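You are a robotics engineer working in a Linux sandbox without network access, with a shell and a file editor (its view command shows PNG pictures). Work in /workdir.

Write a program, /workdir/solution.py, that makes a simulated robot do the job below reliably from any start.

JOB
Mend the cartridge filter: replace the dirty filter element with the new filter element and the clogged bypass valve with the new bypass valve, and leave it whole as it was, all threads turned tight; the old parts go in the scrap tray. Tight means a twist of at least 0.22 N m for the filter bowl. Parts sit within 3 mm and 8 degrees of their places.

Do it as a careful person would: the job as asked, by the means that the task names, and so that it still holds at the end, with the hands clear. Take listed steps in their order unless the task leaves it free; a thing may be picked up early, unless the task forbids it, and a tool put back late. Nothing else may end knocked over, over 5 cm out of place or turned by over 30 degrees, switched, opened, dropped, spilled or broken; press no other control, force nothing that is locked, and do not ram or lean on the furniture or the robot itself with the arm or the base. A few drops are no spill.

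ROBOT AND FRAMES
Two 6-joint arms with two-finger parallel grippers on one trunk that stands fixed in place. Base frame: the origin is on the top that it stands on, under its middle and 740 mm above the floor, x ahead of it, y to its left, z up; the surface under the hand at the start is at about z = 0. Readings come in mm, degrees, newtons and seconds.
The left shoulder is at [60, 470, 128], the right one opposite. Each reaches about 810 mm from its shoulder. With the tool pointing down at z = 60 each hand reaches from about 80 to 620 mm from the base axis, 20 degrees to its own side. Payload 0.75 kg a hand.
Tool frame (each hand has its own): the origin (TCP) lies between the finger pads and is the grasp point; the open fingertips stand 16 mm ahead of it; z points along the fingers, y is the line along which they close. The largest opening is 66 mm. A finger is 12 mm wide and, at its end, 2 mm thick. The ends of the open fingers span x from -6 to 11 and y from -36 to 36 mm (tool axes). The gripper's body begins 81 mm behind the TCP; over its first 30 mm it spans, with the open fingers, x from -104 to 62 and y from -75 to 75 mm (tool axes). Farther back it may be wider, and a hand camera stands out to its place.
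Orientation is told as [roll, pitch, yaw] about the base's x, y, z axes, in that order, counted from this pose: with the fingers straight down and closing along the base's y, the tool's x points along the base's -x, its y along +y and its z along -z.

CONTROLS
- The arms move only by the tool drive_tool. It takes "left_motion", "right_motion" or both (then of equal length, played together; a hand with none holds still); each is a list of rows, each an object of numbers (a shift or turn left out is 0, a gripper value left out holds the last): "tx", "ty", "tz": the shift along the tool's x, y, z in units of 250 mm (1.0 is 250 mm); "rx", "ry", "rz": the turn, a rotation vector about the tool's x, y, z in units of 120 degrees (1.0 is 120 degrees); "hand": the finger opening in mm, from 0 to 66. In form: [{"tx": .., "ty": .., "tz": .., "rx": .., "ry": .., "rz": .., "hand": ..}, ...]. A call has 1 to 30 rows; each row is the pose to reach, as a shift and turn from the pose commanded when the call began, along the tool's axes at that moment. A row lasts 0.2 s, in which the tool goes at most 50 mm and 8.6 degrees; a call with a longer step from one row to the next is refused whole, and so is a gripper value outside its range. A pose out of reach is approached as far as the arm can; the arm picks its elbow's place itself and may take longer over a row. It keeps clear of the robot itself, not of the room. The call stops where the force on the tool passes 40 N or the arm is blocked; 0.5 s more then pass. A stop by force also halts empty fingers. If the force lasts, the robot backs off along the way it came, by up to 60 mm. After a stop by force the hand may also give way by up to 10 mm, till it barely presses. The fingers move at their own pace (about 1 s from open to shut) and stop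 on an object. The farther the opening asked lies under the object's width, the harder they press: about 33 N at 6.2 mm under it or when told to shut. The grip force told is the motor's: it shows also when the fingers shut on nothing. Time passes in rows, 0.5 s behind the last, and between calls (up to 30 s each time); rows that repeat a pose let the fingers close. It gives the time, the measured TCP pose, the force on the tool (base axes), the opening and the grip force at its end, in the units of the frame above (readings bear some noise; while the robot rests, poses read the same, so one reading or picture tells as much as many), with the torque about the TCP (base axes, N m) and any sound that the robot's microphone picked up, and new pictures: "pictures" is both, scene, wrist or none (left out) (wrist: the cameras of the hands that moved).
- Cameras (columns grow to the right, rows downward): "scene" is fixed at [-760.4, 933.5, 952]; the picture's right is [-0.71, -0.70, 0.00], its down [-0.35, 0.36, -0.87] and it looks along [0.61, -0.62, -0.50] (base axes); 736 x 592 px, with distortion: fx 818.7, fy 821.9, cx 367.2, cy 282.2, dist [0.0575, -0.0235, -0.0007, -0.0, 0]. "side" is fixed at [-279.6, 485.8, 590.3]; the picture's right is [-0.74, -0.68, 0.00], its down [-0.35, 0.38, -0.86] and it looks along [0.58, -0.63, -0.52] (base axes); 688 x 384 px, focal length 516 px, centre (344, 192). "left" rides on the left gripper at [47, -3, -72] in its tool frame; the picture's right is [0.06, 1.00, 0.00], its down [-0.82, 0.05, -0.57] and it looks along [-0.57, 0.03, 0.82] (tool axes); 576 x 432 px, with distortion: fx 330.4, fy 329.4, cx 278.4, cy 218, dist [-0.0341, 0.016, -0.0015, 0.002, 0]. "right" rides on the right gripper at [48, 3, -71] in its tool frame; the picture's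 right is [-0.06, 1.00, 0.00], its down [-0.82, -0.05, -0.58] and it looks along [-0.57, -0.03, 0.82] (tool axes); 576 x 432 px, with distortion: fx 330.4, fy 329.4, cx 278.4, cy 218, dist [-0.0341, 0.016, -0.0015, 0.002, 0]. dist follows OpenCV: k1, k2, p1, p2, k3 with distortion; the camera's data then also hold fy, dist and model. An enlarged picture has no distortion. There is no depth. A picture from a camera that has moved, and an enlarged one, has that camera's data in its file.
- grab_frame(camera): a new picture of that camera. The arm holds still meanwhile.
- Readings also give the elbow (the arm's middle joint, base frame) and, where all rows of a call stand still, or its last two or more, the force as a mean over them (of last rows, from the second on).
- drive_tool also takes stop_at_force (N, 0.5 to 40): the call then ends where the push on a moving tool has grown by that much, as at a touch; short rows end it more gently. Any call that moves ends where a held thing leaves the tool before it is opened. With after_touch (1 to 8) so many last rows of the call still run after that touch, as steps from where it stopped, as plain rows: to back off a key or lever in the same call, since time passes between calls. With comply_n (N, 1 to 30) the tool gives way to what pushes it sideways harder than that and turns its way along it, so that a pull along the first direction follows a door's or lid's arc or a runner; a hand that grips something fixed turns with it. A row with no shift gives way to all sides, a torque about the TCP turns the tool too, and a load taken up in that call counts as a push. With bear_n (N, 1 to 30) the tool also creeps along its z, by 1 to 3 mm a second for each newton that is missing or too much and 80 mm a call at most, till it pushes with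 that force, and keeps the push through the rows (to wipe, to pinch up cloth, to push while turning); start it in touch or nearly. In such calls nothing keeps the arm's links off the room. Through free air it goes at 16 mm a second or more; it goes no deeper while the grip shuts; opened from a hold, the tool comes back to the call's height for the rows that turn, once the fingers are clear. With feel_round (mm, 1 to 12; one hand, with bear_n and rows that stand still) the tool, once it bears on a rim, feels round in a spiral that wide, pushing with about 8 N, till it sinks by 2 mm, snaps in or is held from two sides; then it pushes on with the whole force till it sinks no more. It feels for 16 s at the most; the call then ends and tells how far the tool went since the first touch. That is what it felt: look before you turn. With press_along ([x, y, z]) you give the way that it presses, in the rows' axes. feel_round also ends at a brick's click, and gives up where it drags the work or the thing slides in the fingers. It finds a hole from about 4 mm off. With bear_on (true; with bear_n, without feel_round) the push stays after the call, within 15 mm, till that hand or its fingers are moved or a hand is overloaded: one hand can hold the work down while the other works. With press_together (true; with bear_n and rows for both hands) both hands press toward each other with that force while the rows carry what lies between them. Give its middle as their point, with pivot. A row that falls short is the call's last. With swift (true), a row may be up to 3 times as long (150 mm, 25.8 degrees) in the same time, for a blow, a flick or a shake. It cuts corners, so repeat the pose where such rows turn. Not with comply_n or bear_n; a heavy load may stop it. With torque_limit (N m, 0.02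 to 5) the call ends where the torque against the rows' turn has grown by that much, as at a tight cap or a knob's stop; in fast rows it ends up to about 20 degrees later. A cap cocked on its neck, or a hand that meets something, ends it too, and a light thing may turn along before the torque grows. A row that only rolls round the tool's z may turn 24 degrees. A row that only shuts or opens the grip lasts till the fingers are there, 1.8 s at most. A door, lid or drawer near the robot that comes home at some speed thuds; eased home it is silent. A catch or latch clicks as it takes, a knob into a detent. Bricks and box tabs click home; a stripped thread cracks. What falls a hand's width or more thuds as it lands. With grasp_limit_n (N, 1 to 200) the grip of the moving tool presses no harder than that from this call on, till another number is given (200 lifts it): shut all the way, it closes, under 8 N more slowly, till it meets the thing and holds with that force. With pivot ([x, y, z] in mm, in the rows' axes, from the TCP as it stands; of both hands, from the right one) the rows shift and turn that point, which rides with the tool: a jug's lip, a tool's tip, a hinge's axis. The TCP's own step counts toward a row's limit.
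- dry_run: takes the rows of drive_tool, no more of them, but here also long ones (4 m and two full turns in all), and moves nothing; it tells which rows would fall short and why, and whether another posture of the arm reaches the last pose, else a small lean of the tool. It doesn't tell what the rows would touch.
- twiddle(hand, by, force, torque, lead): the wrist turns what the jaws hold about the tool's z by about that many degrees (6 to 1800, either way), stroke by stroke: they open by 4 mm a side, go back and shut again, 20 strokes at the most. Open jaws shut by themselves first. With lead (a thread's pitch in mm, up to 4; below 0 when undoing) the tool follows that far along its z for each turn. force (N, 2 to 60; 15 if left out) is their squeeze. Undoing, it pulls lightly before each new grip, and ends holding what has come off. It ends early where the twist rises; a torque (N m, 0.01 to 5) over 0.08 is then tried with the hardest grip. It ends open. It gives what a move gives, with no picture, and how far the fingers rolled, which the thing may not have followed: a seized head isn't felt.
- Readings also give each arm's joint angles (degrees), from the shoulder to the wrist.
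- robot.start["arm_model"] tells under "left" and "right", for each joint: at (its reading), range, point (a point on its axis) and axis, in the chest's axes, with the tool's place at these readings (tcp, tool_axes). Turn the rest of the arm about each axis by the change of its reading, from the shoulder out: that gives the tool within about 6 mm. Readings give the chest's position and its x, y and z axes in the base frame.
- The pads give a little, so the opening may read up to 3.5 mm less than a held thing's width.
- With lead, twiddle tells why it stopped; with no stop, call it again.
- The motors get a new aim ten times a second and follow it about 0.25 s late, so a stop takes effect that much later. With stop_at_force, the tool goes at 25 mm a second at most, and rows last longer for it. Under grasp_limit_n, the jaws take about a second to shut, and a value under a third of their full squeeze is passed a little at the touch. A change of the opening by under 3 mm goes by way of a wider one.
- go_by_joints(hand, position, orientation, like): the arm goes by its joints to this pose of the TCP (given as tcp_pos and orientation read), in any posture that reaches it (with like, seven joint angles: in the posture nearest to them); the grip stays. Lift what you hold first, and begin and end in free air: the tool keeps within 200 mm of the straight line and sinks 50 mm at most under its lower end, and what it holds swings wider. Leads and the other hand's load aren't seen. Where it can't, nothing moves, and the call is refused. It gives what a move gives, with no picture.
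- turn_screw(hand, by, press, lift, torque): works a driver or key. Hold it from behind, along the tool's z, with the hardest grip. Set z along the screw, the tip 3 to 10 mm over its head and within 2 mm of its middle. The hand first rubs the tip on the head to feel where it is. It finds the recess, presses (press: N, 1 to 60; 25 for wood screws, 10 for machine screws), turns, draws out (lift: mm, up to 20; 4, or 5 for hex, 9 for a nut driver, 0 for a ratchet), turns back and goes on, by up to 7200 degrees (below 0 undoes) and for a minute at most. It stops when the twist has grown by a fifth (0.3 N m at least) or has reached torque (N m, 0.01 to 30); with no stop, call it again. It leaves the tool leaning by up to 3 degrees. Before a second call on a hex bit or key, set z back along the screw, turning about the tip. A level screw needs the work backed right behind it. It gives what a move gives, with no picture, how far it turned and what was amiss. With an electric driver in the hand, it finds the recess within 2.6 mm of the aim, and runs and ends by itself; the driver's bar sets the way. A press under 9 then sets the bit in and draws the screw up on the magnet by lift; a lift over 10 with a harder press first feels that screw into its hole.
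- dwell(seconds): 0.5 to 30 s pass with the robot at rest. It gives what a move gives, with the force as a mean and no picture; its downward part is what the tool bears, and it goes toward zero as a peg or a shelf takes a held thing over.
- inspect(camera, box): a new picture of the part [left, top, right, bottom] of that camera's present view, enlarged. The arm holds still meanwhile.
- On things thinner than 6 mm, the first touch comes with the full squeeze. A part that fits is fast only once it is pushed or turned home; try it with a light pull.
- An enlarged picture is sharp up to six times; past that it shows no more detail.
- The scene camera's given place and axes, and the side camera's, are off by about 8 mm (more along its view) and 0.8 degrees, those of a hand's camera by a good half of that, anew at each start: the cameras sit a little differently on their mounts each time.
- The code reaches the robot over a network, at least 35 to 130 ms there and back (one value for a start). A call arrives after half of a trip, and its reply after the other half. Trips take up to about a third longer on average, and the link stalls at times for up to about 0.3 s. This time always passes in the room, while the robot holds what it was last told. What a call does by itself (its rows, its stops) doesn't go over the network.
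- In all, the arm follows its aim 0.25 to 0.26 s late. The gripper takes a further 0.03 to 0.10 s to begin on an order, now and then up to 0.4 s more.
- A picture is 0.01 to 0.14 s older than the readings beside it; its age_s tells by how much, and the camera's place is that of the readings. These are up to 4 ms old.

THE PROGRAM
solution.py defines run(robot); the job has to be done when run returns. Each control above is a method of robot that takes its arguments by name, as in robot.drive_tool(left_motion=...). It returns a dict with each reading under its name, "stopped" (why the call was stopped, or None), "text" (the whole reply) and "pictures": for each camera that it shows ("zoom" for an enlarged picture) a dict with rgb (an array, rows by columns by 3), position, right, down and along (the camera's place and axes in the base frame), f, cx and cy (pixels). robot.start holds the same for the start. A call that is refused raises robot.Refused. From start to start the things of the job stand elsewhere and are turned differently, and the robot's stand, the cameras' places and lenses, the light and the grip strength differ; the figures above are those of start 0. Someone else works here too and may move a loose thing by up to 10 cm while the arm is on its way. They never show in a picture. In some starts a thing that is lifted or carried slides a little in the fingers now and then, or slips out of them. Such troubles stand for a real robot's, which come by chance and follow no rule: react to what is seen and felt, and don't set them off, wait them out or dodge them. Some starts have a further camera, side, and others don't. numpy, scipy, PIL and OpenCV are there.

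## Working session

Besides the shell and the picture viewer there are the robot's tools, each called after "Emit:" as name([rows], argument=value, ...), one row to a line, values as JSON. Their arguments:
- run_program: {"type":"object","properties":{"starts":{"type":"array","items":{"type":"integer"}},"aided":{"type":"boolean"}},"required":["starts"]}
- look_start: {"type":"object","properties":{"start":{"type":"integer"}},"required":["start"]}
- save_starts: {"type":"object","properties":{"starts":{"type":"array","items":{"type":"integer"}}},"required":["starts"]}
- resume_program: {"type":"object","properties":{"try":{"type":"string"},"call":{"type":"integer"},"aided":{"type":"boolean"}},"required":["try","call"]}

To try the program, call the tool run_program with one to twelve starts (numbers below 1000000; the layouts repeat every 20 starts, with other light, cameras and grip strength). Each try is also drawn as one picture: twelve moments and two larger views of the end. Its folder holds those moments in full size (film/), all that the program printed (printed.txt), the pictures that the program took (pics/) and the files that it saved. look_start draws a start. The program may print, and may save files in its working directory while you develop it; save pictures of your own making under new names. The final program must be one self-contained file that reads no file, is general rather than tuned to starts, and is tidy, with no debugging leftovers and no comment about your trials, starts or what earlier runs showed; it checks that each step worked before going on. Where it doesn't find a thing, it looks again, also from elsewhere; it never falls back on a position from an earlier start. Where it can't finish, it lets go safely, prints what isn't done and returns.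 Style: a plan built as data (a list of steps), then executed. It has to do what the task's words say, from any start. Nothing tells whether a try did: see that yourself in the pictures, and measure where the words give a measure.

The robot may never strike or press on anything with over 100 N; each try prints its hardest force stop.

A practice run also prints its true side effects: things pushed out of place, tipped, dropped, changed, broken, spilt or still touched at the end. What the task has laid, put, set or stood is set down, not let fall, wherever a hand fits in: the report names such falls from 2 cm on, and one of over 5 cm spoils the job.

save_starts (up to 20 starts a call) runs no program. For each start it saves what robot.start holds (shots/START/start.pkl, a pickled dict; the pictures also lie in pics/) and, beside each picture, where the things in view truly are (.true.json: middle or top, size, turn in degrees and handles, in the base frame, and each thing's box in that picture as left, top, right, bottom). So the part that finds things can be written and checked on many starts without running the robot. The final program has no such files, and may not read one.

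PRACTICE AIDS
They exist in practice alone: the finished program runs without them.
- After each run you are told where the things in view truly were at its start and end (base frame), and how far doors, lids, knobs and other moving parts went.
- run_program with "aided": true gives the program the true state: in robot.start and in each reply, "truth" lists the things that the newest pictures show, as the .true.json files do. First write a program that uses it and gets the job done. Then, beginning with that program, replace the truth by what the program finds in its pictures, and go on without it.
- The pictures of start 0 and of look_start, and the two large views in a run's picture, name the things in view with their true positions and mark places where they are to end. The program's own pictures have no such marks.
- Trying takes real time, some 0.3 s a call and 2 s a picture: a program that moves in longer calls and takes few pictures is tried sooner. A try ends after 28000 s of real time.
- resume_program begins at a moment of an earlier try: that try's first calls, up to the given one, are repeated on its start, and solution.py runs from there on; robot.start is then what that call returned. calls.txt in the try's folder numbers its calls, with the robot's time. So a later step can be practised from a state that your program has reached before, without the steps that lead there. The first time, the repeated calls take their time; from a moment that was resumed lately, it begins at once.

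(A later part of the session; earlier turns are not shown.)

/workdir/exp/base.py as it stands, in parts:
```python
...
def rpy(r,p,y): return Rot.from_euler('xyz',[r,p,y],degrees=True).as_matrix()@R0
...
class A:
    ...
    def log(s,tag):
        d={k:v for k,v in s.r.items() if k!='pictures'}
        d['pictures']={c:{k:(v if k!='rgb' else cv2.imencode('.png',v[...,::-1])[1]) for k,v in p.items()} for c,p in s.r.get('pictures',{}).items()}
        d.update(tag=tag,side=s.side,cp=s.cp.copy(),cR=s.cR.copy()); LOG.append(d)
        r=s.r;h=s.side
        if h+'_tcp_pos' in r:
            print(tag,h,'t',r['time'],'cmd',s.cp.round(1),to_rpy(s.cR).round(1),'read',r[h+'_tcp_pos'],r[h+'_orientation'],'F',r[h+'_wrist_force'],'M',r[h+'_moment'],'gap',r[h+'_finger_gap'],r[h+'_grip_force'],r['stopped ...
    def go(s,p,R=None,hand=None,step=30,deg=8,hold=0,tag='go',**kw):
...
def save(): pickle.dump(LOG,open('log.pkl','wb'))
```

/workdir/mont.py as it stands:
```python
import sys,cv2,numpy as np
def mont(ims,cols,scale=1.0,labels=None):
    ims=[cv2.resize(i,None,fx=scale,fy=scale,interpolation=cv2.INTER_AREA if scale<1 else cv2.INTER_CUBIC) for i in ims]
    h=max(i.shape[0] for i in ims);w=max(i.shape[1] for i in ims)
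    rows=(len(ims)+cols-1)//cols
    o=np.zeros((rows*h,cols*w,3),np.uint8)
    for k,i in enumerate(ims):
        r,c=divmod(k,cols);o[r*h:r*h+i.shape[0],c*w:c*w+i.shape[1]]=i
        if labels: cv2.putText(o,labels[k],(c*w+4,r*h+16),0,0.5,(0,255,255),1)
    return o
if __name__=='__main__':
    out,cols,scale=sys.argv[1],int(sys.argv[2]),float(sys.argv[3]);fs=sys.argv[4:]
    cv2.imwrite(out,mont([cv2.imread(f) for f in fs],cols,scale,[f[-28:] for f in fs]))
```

```bash
cd /workdir; head -95 runs/004_start7/printed.txt | cut -c1-420 | sed 's/ gap 66.*//; s/fine left//'; ls runs/004_start7/pics/*.png;  python3 mont.py v/a.jpg 4 0.68 $(ls runs/004_start7/pics/*.png | tail -n +5)
```

```text
start left t 0.0 cmd [298.4 189.4 279.5] [ 0.6  0.5 -0.1] read [298.4, 189.4, 279.5] [0.6, 0.5, -0.1] F [-0.2, -0.9, -0.6] M [-0.01, 0.0, -0.02]
go right t 2.3 cmd [ 250. -330.  300.] [0. 0. 0.] read [255.5, -328.0, 299.7] [0.2, -0.2, -0.2] F [2.9, 2.3, 2.3] M [0.06, -0.16, -0.01]
go left t 3.8 cmd [375.  98. 250.] [0. 0. 0.] read [374.4, 99.7, 250.8] [0.1, 0.1, -0.1] F [-5.6, 6.2, -4.8] M [-0.08, -0.16, 0.01]
time: 3.8
left_tcp_pos: [374.4, 99.7, 250.8]
left_orientation: [0.1, 0.1, -0.1]
left_wrist_force: [-5.6, 6.2, -4.8]
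left_moment: [-0.08, -0.16, 0.01]
left_finger_gap: 66.0
left_grip_force: 0.0
left_joint angles: [49.7, 29.7, 0.0, 42.6, 0.0, 107.9, 49.5]
left_elbow: [190.0, 317.0, 359.0]
right_tcp_pos: [254.4, -328.3, 299.3]
right_orientation: [0.2, -0.1, -0.2]
right_wrist_force: [2.5, 1.3, 2.1]
right_moment: [0.09, -0.17, -0.02]
right_finger_gap: 66.0
right_grip_force: 0.1
right_joint angles: [36.0, -21.0, 0.0, 97.5, 0.1, 103.3, 36.1]
right_elbow: [17.9, -500.2, 429.1]
left joints allow a turn about the tool's z of: [220.0, -120.0]
chest position: [-0.0, 0.0, 128.0]
chest axes: [[1.0, 0.0, 0.0], [0.0, 1.0, 0.0], [0.0, 0.0, 1.0]]
dict_keys(['stopped', 'text', 'time', 'left_tcp_pos', 'left_orientation', 'left_wrist_force', 'left_moment', 'left_finger_gap', 'left_grip_force', 'left_joint angles', 'left_elbow', 'right_tcp_pos', 'right_orientation', 'right_wrist_force', 'right_moment', 'right_finger_gap', 'right_grip_force', 'right_joint angles', 'right_elbow', "left joints allow a turn about the tool's z of", 'chest position', 'chest axes', 'tru
zoom left t 3.8 cmd [375.  98. 250.] [0. 0. 0.] read [374.4, 99.7, 250.8] [0.1, 0.1, -0.1] F [-5.6, 6.2, -4.8] M [-0.08, -0.16, 0.01]
0.98 times; it has an f, cx and cy of its own dict_keys(['stopped', 'text', '0.98 times; it has an f, cx and cy of its own', 'truth', 'pictures'])
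zoom left t 3.8 cmd [375.  98. 250.] [0. 0. 0.] read [374.4, 99.7, 250.8] [0.1, 0.1, -0.1] F [-5.6, 6.2, -4.8] M [-0.08, -0.16, 0.01]
zoom left t 3.8 cmd [375.  98. 250.] [0. 0. 0.] read [374.4, 99.7, 250.8] [0.1, 0.1, -0.1] F [-5.6, 6.2, -4.8] M [-0.08, -0.16, 0.01]
go left t 5.2 cmd [375.  98. 250.] [0. 0. 0.] read [374.6, 99.0, 250.8] [0.1, 0.0, -0.1] F [-4.7, 6.3, -3.4] M [-0.14, -0.05, -0.04] gap 29.9 0.0 None
go left t 6.4 cmd [375.  98. 250.] [0. 0. 0.] read [374.1, 98.6, 250.8] [0.0, 0.1, -0.1] F [-2.5, 2.2, -1.0] M [0.07, -0.03, 0.03] gap 0.0 16.6 None
zoom left t 6.4 cmd [375.  98. 250.] [0. 0. 0.] read [374.1, 98.6, 250.8] [0.0, 0.1, -0.1] F [-2.5, 2.2, -1.0] M [0.07, -0.03, 0.03] gap 0.0 16.6 None
zoom left t 6.4 cmd [375.  98. 250.] [0. 0. 0.] read [374.1, 98.6, 250.8] [0.0, 0.1, -0.1] F [-2.5, 2.2, -1.0] M [0.07, -0.03, 0.03] gap 0.0 16.6 None
zoom left t 6.4 cmd [375.  98. 250.] [0. 0. 0.] read [374.1, 98.6, 250.8] [0.0, 0.1, -0.1] F [-2.5, 2.2, -1.0] M [0.07, -0.03, 0.03] gap 0.0 16.6 None
go left t 8.1 cmd [375.  98. 250.] [0. 0. 0.] read [374.6, 98.8, 250.8] [0.1, 0.0, -0.1] F [-4.6, 4.6, -4.1] M [-0.14, -0.02, 0.0]
{'stopped': None, 'text': 'left hand would fall short: row 1 (row 1: the arm is stretched; short by 342.0 mm and 0.0 degrees; no clear posture reaches the last pose from here)', 'left hand would fall short': 'row 1 (row 1: the arm is stretched; short by 342.0 mm and 0.0 degrees; no clear posture reaches the last pose from here)', 'truth': [{'name': 'new filter element', 'centre': [253.0, -192.0, 31.0], 'size': [54.0,
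{'stopped': None, 'text': 'every row is in reach', 'every row is in reach': '', 'truth': [{'name': 'new filter element', 'centre': [253.0, -192.0, 31.0], 'size': [54.0, 54.0, 62.0], 'yaw': -157.0, 'tilt': 0, 'foot_top_z': [0.0, 62.0]}, {'name': 'new bypass valve', 'centre': [209.0, 13.0, 15.0], 'size': [30.0, 30.0, 30.0], 'yaw': -53.0, 'tilt': 0, 'foot_top_z': [0.0, 30.0]}, {'name': 'filter bowl', 'centre': [315.0, 3
go left t 9.6 cmd [315.  98. 200.] [ 0. 20.  0.] read [315.7, 96.5, 192.0] [1.1, 20.4, 0.3] F [6.6, -8.0, 2.3] M [0.2, 0.1, -0.03]
 t 10.5 cmd [316.  98. 200.] [ 0. 20.  0.] read [315.7, 96.9, 191.9] [1.1, 20.4, 0.3] F [5.4, -5.6, 1.4] M [0.14, 0.07, -0.02]
 t 11.3 cmd [317.  98. 200.] [ 0. 20.  0.] read [316.9, 96.6, 193.2] [0.9, 20.2, 0.3] F [-1.4, 1.4, -2.8] M [-0.03, -0.06, 0.04]
 t 12.0 cmd [318.  98. 200.] [ 0. 20.  0.] read [317.7, 96.5, 194.8] [0.7, 20.1, 0.3] F [-2.4, 2.3, -3.2] M [-0.08, -0.13, 0.03]
 t 12.8 cmd [319.  98. 200.] [ 0. 20.  0.] read [318.4, 96.8, 195.4] [0.7, 20.1, 0.4] F [-0.9, 0.7, -2.5] M [-0.09, -0.08, 0.04]
 t 13.5 cmd [320.  98. 200.] [ 0. 20.  0.] read [319.2, 96.9, 197.0] [0.5, 19.9, 0.4] F [-2.1, 2.3, -2.8] M [-0.06, -0.13, 0.04]
 t 14.3 cmd [321.  98. 200.] [ 0. 20.  0.] read [319.6, 97.1, 197.1] [0.5, 19.9, 0.3] F [-1.6, 0.4, -0.7] M [0.02, -0.03, 0.0]
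 t 15.0 cmd [322.  98. 200.] [ 0. 20.  0.] read [320.3, 97.3, 197.6] [0.4, 19.9, 0.3] F [-4.3, 5.1, -2.5] M [-0.11, -0.13, 0.03]
 t 15.8 cmd [323.  98. 200.] [ 0. 20.  0.] read [321.2, 97.2, 199.3] [0.2, 19.7, 0.3] F [-5.9, 5.6, -3.4] M [-0.13, -0.14, 0.05]
 t 16.5 cmd [322.  98. 200.] [ 0. 20.  0.] read [321.2, 97.2, 200.2] [0.2, 19.7, 0.3] F [-5.3, 5.8, -2.5] M [-0.09, -0.13, 0.04]
 t 17.3 cmd [321.  98. 200.] [ 0. 20.  0.] read [321.2, 97.2, 200.3] [0.2, 19.7, 0.3] F [-3.5, 4.2, -1.8] M [-0.03, -0.11, 0.06]
 t 18.0 cmd [320.  98. 200.] [ 0. 20.  0.] read [321.2, 97.2, 200.2] [0.2, 19.7, 0.3] F [0.9, 0.1, 0.5] M [0.06, -0.03, -0.01]
 t 18.8 cmd [319.  98. 200.] [ 0. 20.  0.] read [321.2, 97.6, 199.3] [0.3, 19.8, 0.3] F [3.5, -3.6, 2.3] M [0.16, 0.06, -0.05]
 t 19.6 cmd [318.  98. 200.] [ 0. 20.  0.] read [320.8, 97.8, 198.6] [0.4, 19.9, 0.3] F [3.3, -4.0, 2.4] M [0.14, 0.09, -0.05]
 t 20.3 cmd [317.  98. 200.] [ 0. 20.  0.] read [319.9, 97.5, 197.2] [0.5, 20.0, 0.4] F [4.7, -4.6, 2.4] M [0.19, 0.07, -0.06]
 t 21.1 cmd [316.  98. 200.] [ 0. 20.  0.] read [318.7, 97.5, 195.9] [0.7, 20.1, 0.4] F [5.3, -6.5, 1.8] M [0.17, 0.07, -0.03]
 t 21.8 cmd [315.  98. 200.] [ 0. 20.  0.] read [317.9, 97.1, 193.8] [0.8, 20.2, 0.5] F [5.6, -6.9, 2.9] M [0.17, 0.07, -0.02]
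 t 22.6 cmd [315.  99. 200.] [ 0. 20.  0.] read [317.1, 97.8, 192.5] [1.0, 20.4, 0.5] F [6.4, -8.3, 1.3] M [0.17, 0.09, -0.07]
 t 23.3 cmd [315. 100. 200.] [ 0. 20.  0.] read [316.7, 98.3, 190.9] [1.1, 20.5, 0.6] F [7.3, -8.4, 2.2] M [0.15, 0.08, -0.05]
 t 24.1 cmd [315. 101. 200.] [ 0. 20.  0.] read [316.6, 98.4, 191.0] [1.1, 20.5, 0.6] F [7.4, -8.1, 1.9] M [0.15, 0.09, -0.02]
 t 24.8 cmd [315. 102. 200.] [ 0. 20.  0.] read [315.7, 99.4, 192.0] [1.1, 20.5, 0.5] F [5.9, -8.1, 2.3] M [0.15, 0.13, -0.04]
 t 25.6 cmd [315. 103. 200.] [ 0. 20.  0.] read [315.7, 99.5, 192.0] [1.1, 20.5, 0.5] F [6.3, -7.2, 2.7] M [0.14, 0.12, -0.04]
 t 26.3 cmd [315. 104. 200.] [ 0. 20.  0.] read [315.4, 100.9, 192.2] [1.0, 20.5, 0.5] F [6.5, -8.2, 1.1] M [0.11, 0.13, -0.05]
 t 27.1 cmd [315. 105. 200.] [ 0. 20.  0.] read [315.4, 101.6, 190.9] [1.0, 20.6, 0.4] F [6.8, -8.2, 1.9] M [0.1, 0.12, -0.05]
 t 27.9 cmd [315. 106. 200.] [ 0. 20.  0.] read [315.6, 102.6, 191.5] [1.0, 20.6, 0.4] F [6.3, -7.7, 2.4] M [0.09, 0.11, -0.03]
 t 28.7 cmd [315. 105. 200.] [ 0. 20.  0.] read [315.6, 103.2, 191.4] [1.0, 20.6, 0.4] F [2.3, -2.8, -1.1] M [-0.03, 0.03, 0.04]
 t 29.4 cmd [315. 104. 200.] [ 0. 20.  0.] read [315.7, 103.0, 192.3] [0.8, 20.5, 0.4] F [-1.0, 1.1, -3.3] M [-0.11, -0.05, 0.04]
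 t 30.2 cmd [315. 103. 200.] [ 0. 20.  0.] read [316.4, 102.4, 195.2] [0.6, 20.2, 0.3] F [-2.0, 1.6, -2.7] M [-0.13, -0.1, 0.04]
 t 30.9 cmd [315. 102. 200.] [ 0. 20.  0.] read [316.6, 102.2, 197.2] [0.5, 20.1, 0.2] F [-2.8, 4.0, -2.8] M [-0.07, -0.17, 0.06]
 t 31.7 cmd [315. 101. 200.] [ 0. 20.  0.] read [317.0, 101.3, 199.0] [0.3, 20.0, 0.2] F [-3.6, 5.0, -2.8] M [-0.09, -0.1, 0.03]
 t 32.5 cmd [315. 100. 200.] [ 0. 20.  0.] read [317.0, 100.9, 200.2] [0.2, 19.9, 0.3] F [-5.0, 5.8, -1.5] M [-0.02, -0.1, 0.04]
 t 33.2 cmd [315.  99. 200.] [ 0. 20.  0.] read [316.9, 100.4, 200.7] [0.1, 19.8, 0.2] F [-5.2, 5.7, -2.7] M [-0.06, -0.13, 0.07]
 t 34.0 cmd [315.  98. 200.] [ 0. 20.  0.] read [317.0, 99.9, 200.3] [0.1, 19.9, 0.2] F [-4.6, 6.8, -2.7] M [-0.03, -0.13, -0.01]
 t 34.7 cmd [315.  98. 201.] [ 0. 20.  0.] read [317.6, 98.6, 202.0] [0.0, 19.8, 0.2] F [-5.6, 6.3, -3.3] M [-0.08, -0.15, 0.06]
 t 35.5 cmd [315.  98. 202.] [ 0. 20.  0.] read [317.6, 98.6, 202.1] [0.0, 19.8, 0.2] F [-4.5, 4.2, -1.9] M [-0.09, -0.2, 0.02]
 t 36.2 cmd [315.  98. 203.] [ 0. 20.  0.] read [317.2, 98.9, 202.5] [0.2, 19.9, 0.3] F [-3.6, 5.5, -2.8] M [-0.08, -0.14, 0.09]
 t 37.0 cmd [315.  98. 204.] [ 0. 20.  0.] read [316.7, 98.7, 202.5] [0.2, 19.9, 0.3] F [-2.8, 3.3, -2.4] M [-0.05, -0.14, 0.06]
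 t 37.7 cmd [315.  98. 205.] [ 0. 20.  0.] read [316.4, 99.0, 203.9] [0.2, 20.0, 0.2] F [-4.4, 5.1, -2.6] M [-0.09, -0.14, 0.06]
 t 38.5 cmd [315.  98. 206.] [ 0. 20.  0.] read [316.4, 98.8, 205.1] [0.2, 20.0, 0.3] F [-4.4, 5.1, -2.9] M [-0.08, -0.14, 0.06]
 t 39.2 cmd [315.  98. 207.] [ 0. 20.  0.] read [316.4, 98.7, 205.2] [0.2, 20.0, 0.2] F [-4.1, 5.1, -2.7] M [-0.1, -0.16, 0.06]
 t 40.0 cmd [315.  98. 208.] [ 0. 20.  0.] read [316.9, 98.7, 208.9] [0.0, 19.8, 0.1] F [-5.2, 6.2, -3.4] M [-0.05, -0.14, 0.06]
 t 40.7 cmd [315.  98. 207.] [ 0. 20.  0.] read [316.9, 98.6, 209.1] [0.0, 19.8, 0.1] F [-2.8, 3.7, -1.0] M [0.02, -0.06, 0.01]
 t 41.5 cmd [315.  98. 206.] [ 0. 20.  0.] read [317.1, 98.3, 208.9] [-0.1, 19.7, 0.1] F [1.5, -1.5, 2.2] M [0.18, 0.09, -0.06]
 t 42.2 cmd [315.  98. 205.] [ 0. 20.  0.] read [317.1, 98.3, 208.7] [-0.1, 19.7, 0.1] F [1.0, -1.8, 1.5] M [0.19, 0.06, -0.05]
 t 43.0 cmd [315.  98. 204.] [ 0. 20.  0.] read [317.1, 97.7, 207.5] [-0.1, 19.7, 0.2] F [1.1, -0.7, 2.1] M [0.13, 0.08, -0.07]
 t 43.8 cmd [315.  98. 203.] [ 0. 20.  0.] read [316.5, 98.1, 204.7] [0.1, 19.9, 0.3] F [2.0, -2.9, 3.3] M [0.15, 0.12, -0.02]
 t 44.5 cmd [315.  98. 202.] [ 0. 20.  0.] read [316.6, 98.1, 204.2] [0.1, 19.9, 0.3] F [1.2, -1.7, 2.6] M [0.11, 0.14, -0.03]
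 t 45.3 cmd [315.  98. 201.] [ 0. 20.  0.] read [316.6, 97.9, 203.3] [0.1, 19.9, 0.3] F [2.0, -2.5, 3.0] M [0.14, 0.12, -0.05]
 t 46.0 cmd [315.  98. 200.] [ 0. 20.  0.] read [316.6, 97.6, 202.3] [0.0, 19.9, 0.3] F [1.8, -2.0, 2.2] M [0.13, 0.09, -0.06]
runs/004_start7/pics/000_left.png
runs/004_start7/pics/000_right.png
runs/004_start7/pics/000_scene.png
runs/004_start7/pics/000_side.png
runs/004_start7/pics/002_left.png
runs/004_start7/pics/003_zoom.png
runs/004_start7/pics/004_zoom.png
runs/004_start7/pics/005_zoom.png
runs/004_start7/pics/006_left.png
runs/004_start7/pics/008_left.png
runs/004_start7/pics/009_zoom.png
runs/004_start7/pics/010_zoom.png
runs/004_start7/pics/011_zoom.png
runs/004_start7/pics/015_left.png
```

View /workdir/v/a.jpg

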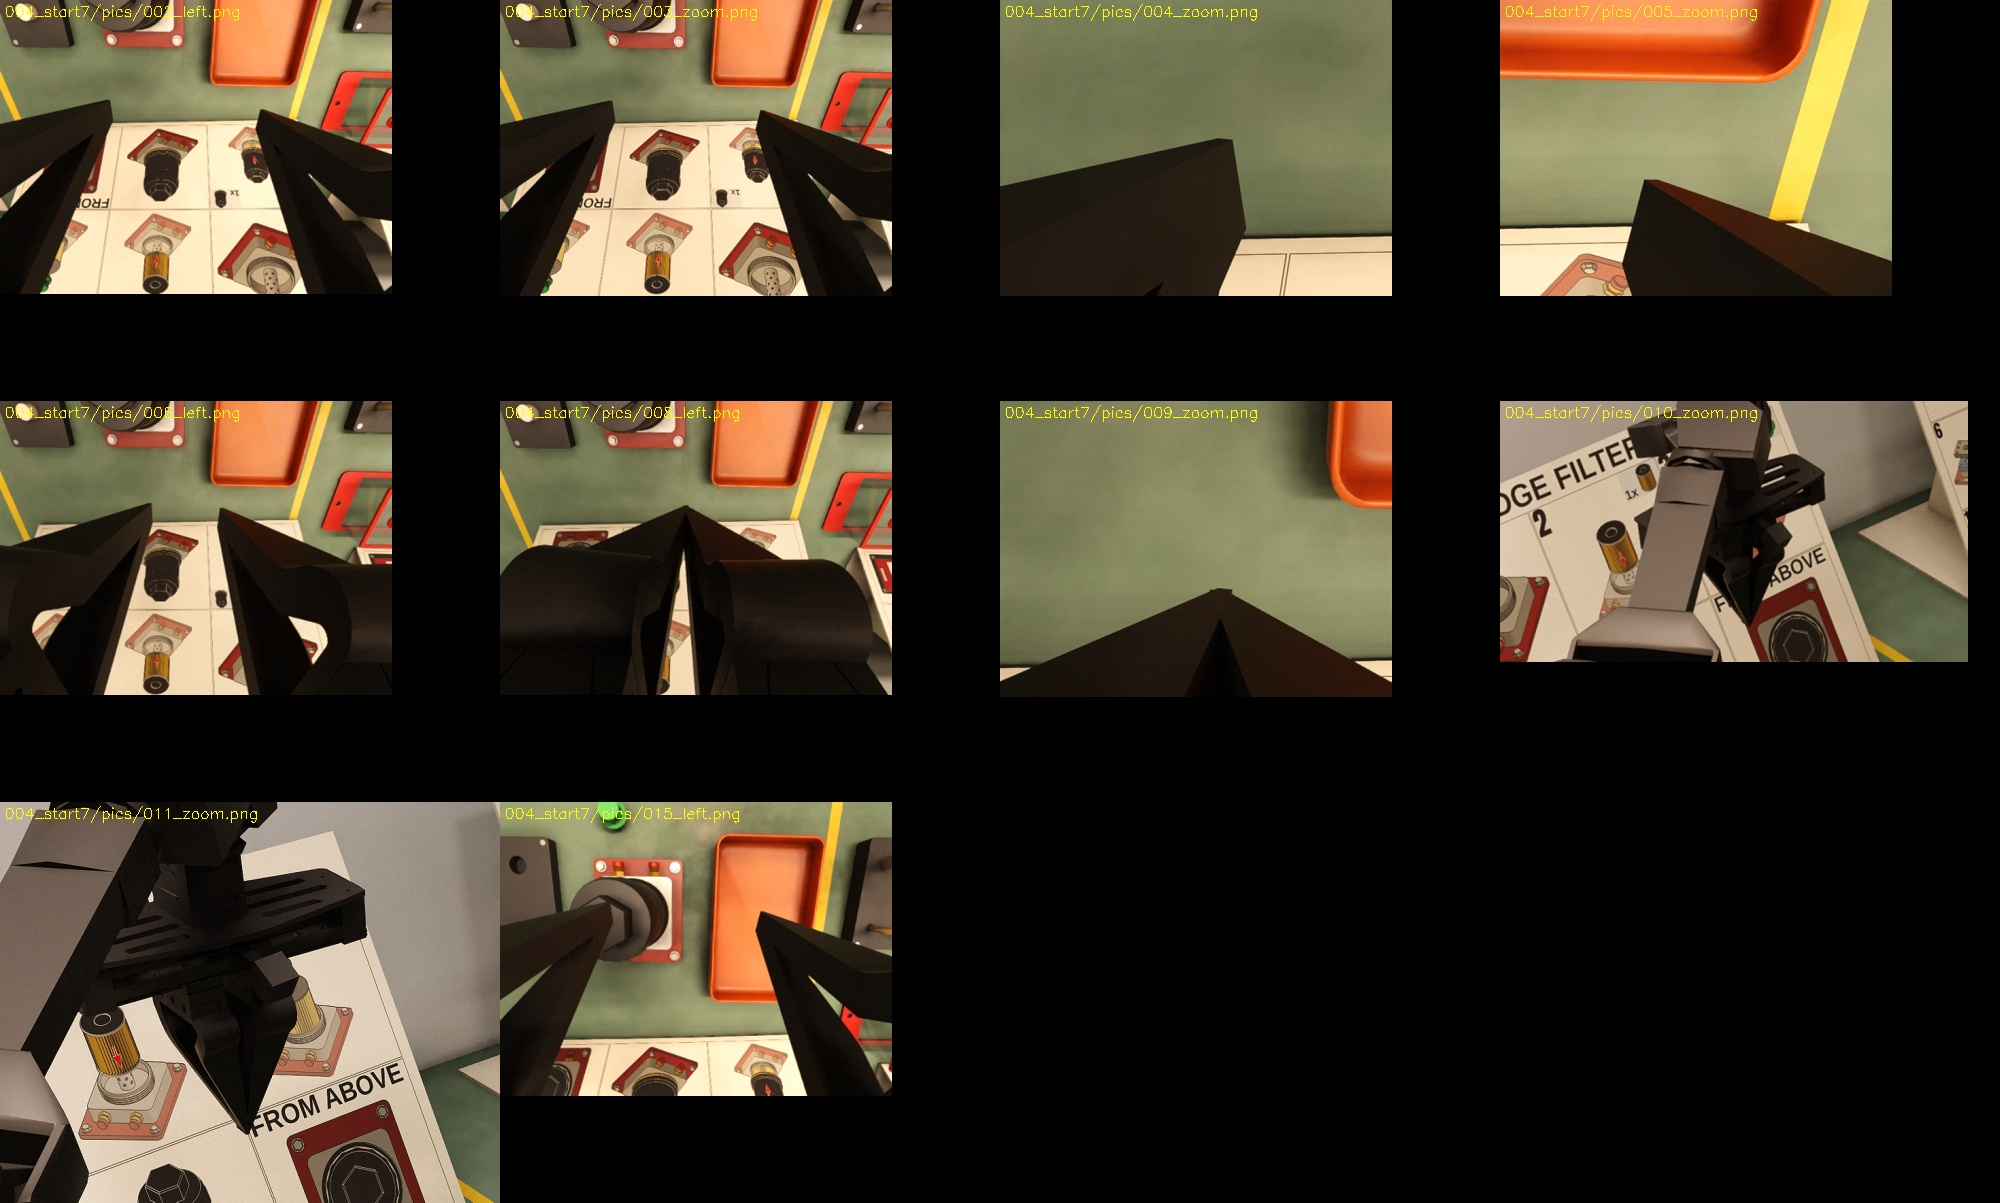

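```bash
cd /workdir; cat > exp/kin.py <<'E'
def rx(a): c,s=np.cos(a),np.sin(a); return np.array([[1,0,0],[0,c,-s],[0,s,c]])
def ry(a): c,s=np.cos(a),np.sin(a); return np.array([[c,0,s],[0,1,0],[-s,0,c]])
def rz(a): c,s=np.cos(a),np.sin(a); return np.array([[c,-s,0],[s,c,0],[0,0,1]])
L1,L2,L3=np.hypot(300,60),300.,199.8; BEND=np.arctan2(60,300)
SH={'left':np.array([60,470,128.]),'right':np.array([60,-470,128.])}
def fk(side,q,full=False):
    R1=rz(q[0]);R2=R1@ry(q[1]);e=SH[side]+R2@[60,0,300.]
    R3=R2@ry(q[2]);w=e+R3[:,2]*L2;R4=R3@rz(q[3]);R5=R4@ry(q[4]);R=R5@rz(q[5]);p=w+R[:,2]*L3
    if not full: return p,R
    ax=np.array([R1[:,2],R2[:,1],R3[:,1],R4[:,2],R5[:,1],R[:,2]]);pt=np.array([SH[side],SH[side],e,w,w,w])
    return p,R,ax,pt
def ik(side,p,R):
    w=np.array(p)-R[:,2]*L3-SH[side];d=np.linalg.norm(w)
    if d>L1+L2: return None
    q0=np.arctan2(w[1],w[0]);el=np.arccos((d*d-L1*L1-L2*L2)/(2*L1*L2))
    q1=np.arctan2(np.hypot(w[0],w[1]),w[2])-np.arctan2(L2*np.sin(el),L1+L2*np.cos(el))-BEND;q2=el+BEND
    M=(rz(q0)@ry(q1+q2)).T@R
    return np.array([q0,q1,q2,np.arctan2(M[1,2],M[0,2]),np.arccos(M[2,2]),np.arctan2(M[2,1],-M[2,0])])
def jac(side,q):
    p,R,ax,pt=fk(side,q,True); return np.vstack([np.cross(ax,p-pt).T/1000,ax.T])
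E
cat > exp/e2.py <<'E'
def run(robot):
    try:
        arms={h:A(robot,h) for h in('left','right')}
        T={t['name']:t for t in robot.start['truth']}
        B=np.array(T['filter bowl']['centre'])*[1,1,0]
        for a in arms.values(): a.log('start')
        park={'left':[250,380,300],'right':[250,-380,300]}
        for h,a in arms.items(): a.go(park[h],rpy(0,0,0))
        rng=np.random.default_rng(1)
        main='left' if B[1]>0 else 'right'
        for h,a in arms.items():
            n=0
            while n<(36 if h==main else 14):
                yaw=rng.uniform(-100,100); R=rz(np.radians(yaw))@rpy(rng.uniform(-25,25),rng.uniform(-10,30),0)
                cam=np.array([rng.uniform(-170,60),rng.uniform(-170,170),rng.uniform(230,330)])+B
                p=cam-R@[47,0,-72]
                d=R.T@(B-cam); d/=np.linalg.norm(d)
                if not(-0.42<d[0]<-0.22 and abs(d[1])<0.3): continue
                if p[0]>350 or p[0]<150 or p[2]<185: continue
                q=ik(h,p,R)
                if q is None or q[2]<np.radians(35) or not(0.5<q[4]<np.radians(120)) or abs(q[5])>2.7 or abs(q[3])>1.2: continue
                a.go(p,R,hold=2,pictures='wrist',tag='view'); n+=1
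            a.go(park[h],rpy(0,0,0))
    finally: save()
E
cat exp/base.py exp/kin.py exp/e2.py > solution.py
```

```text
(no output)
```

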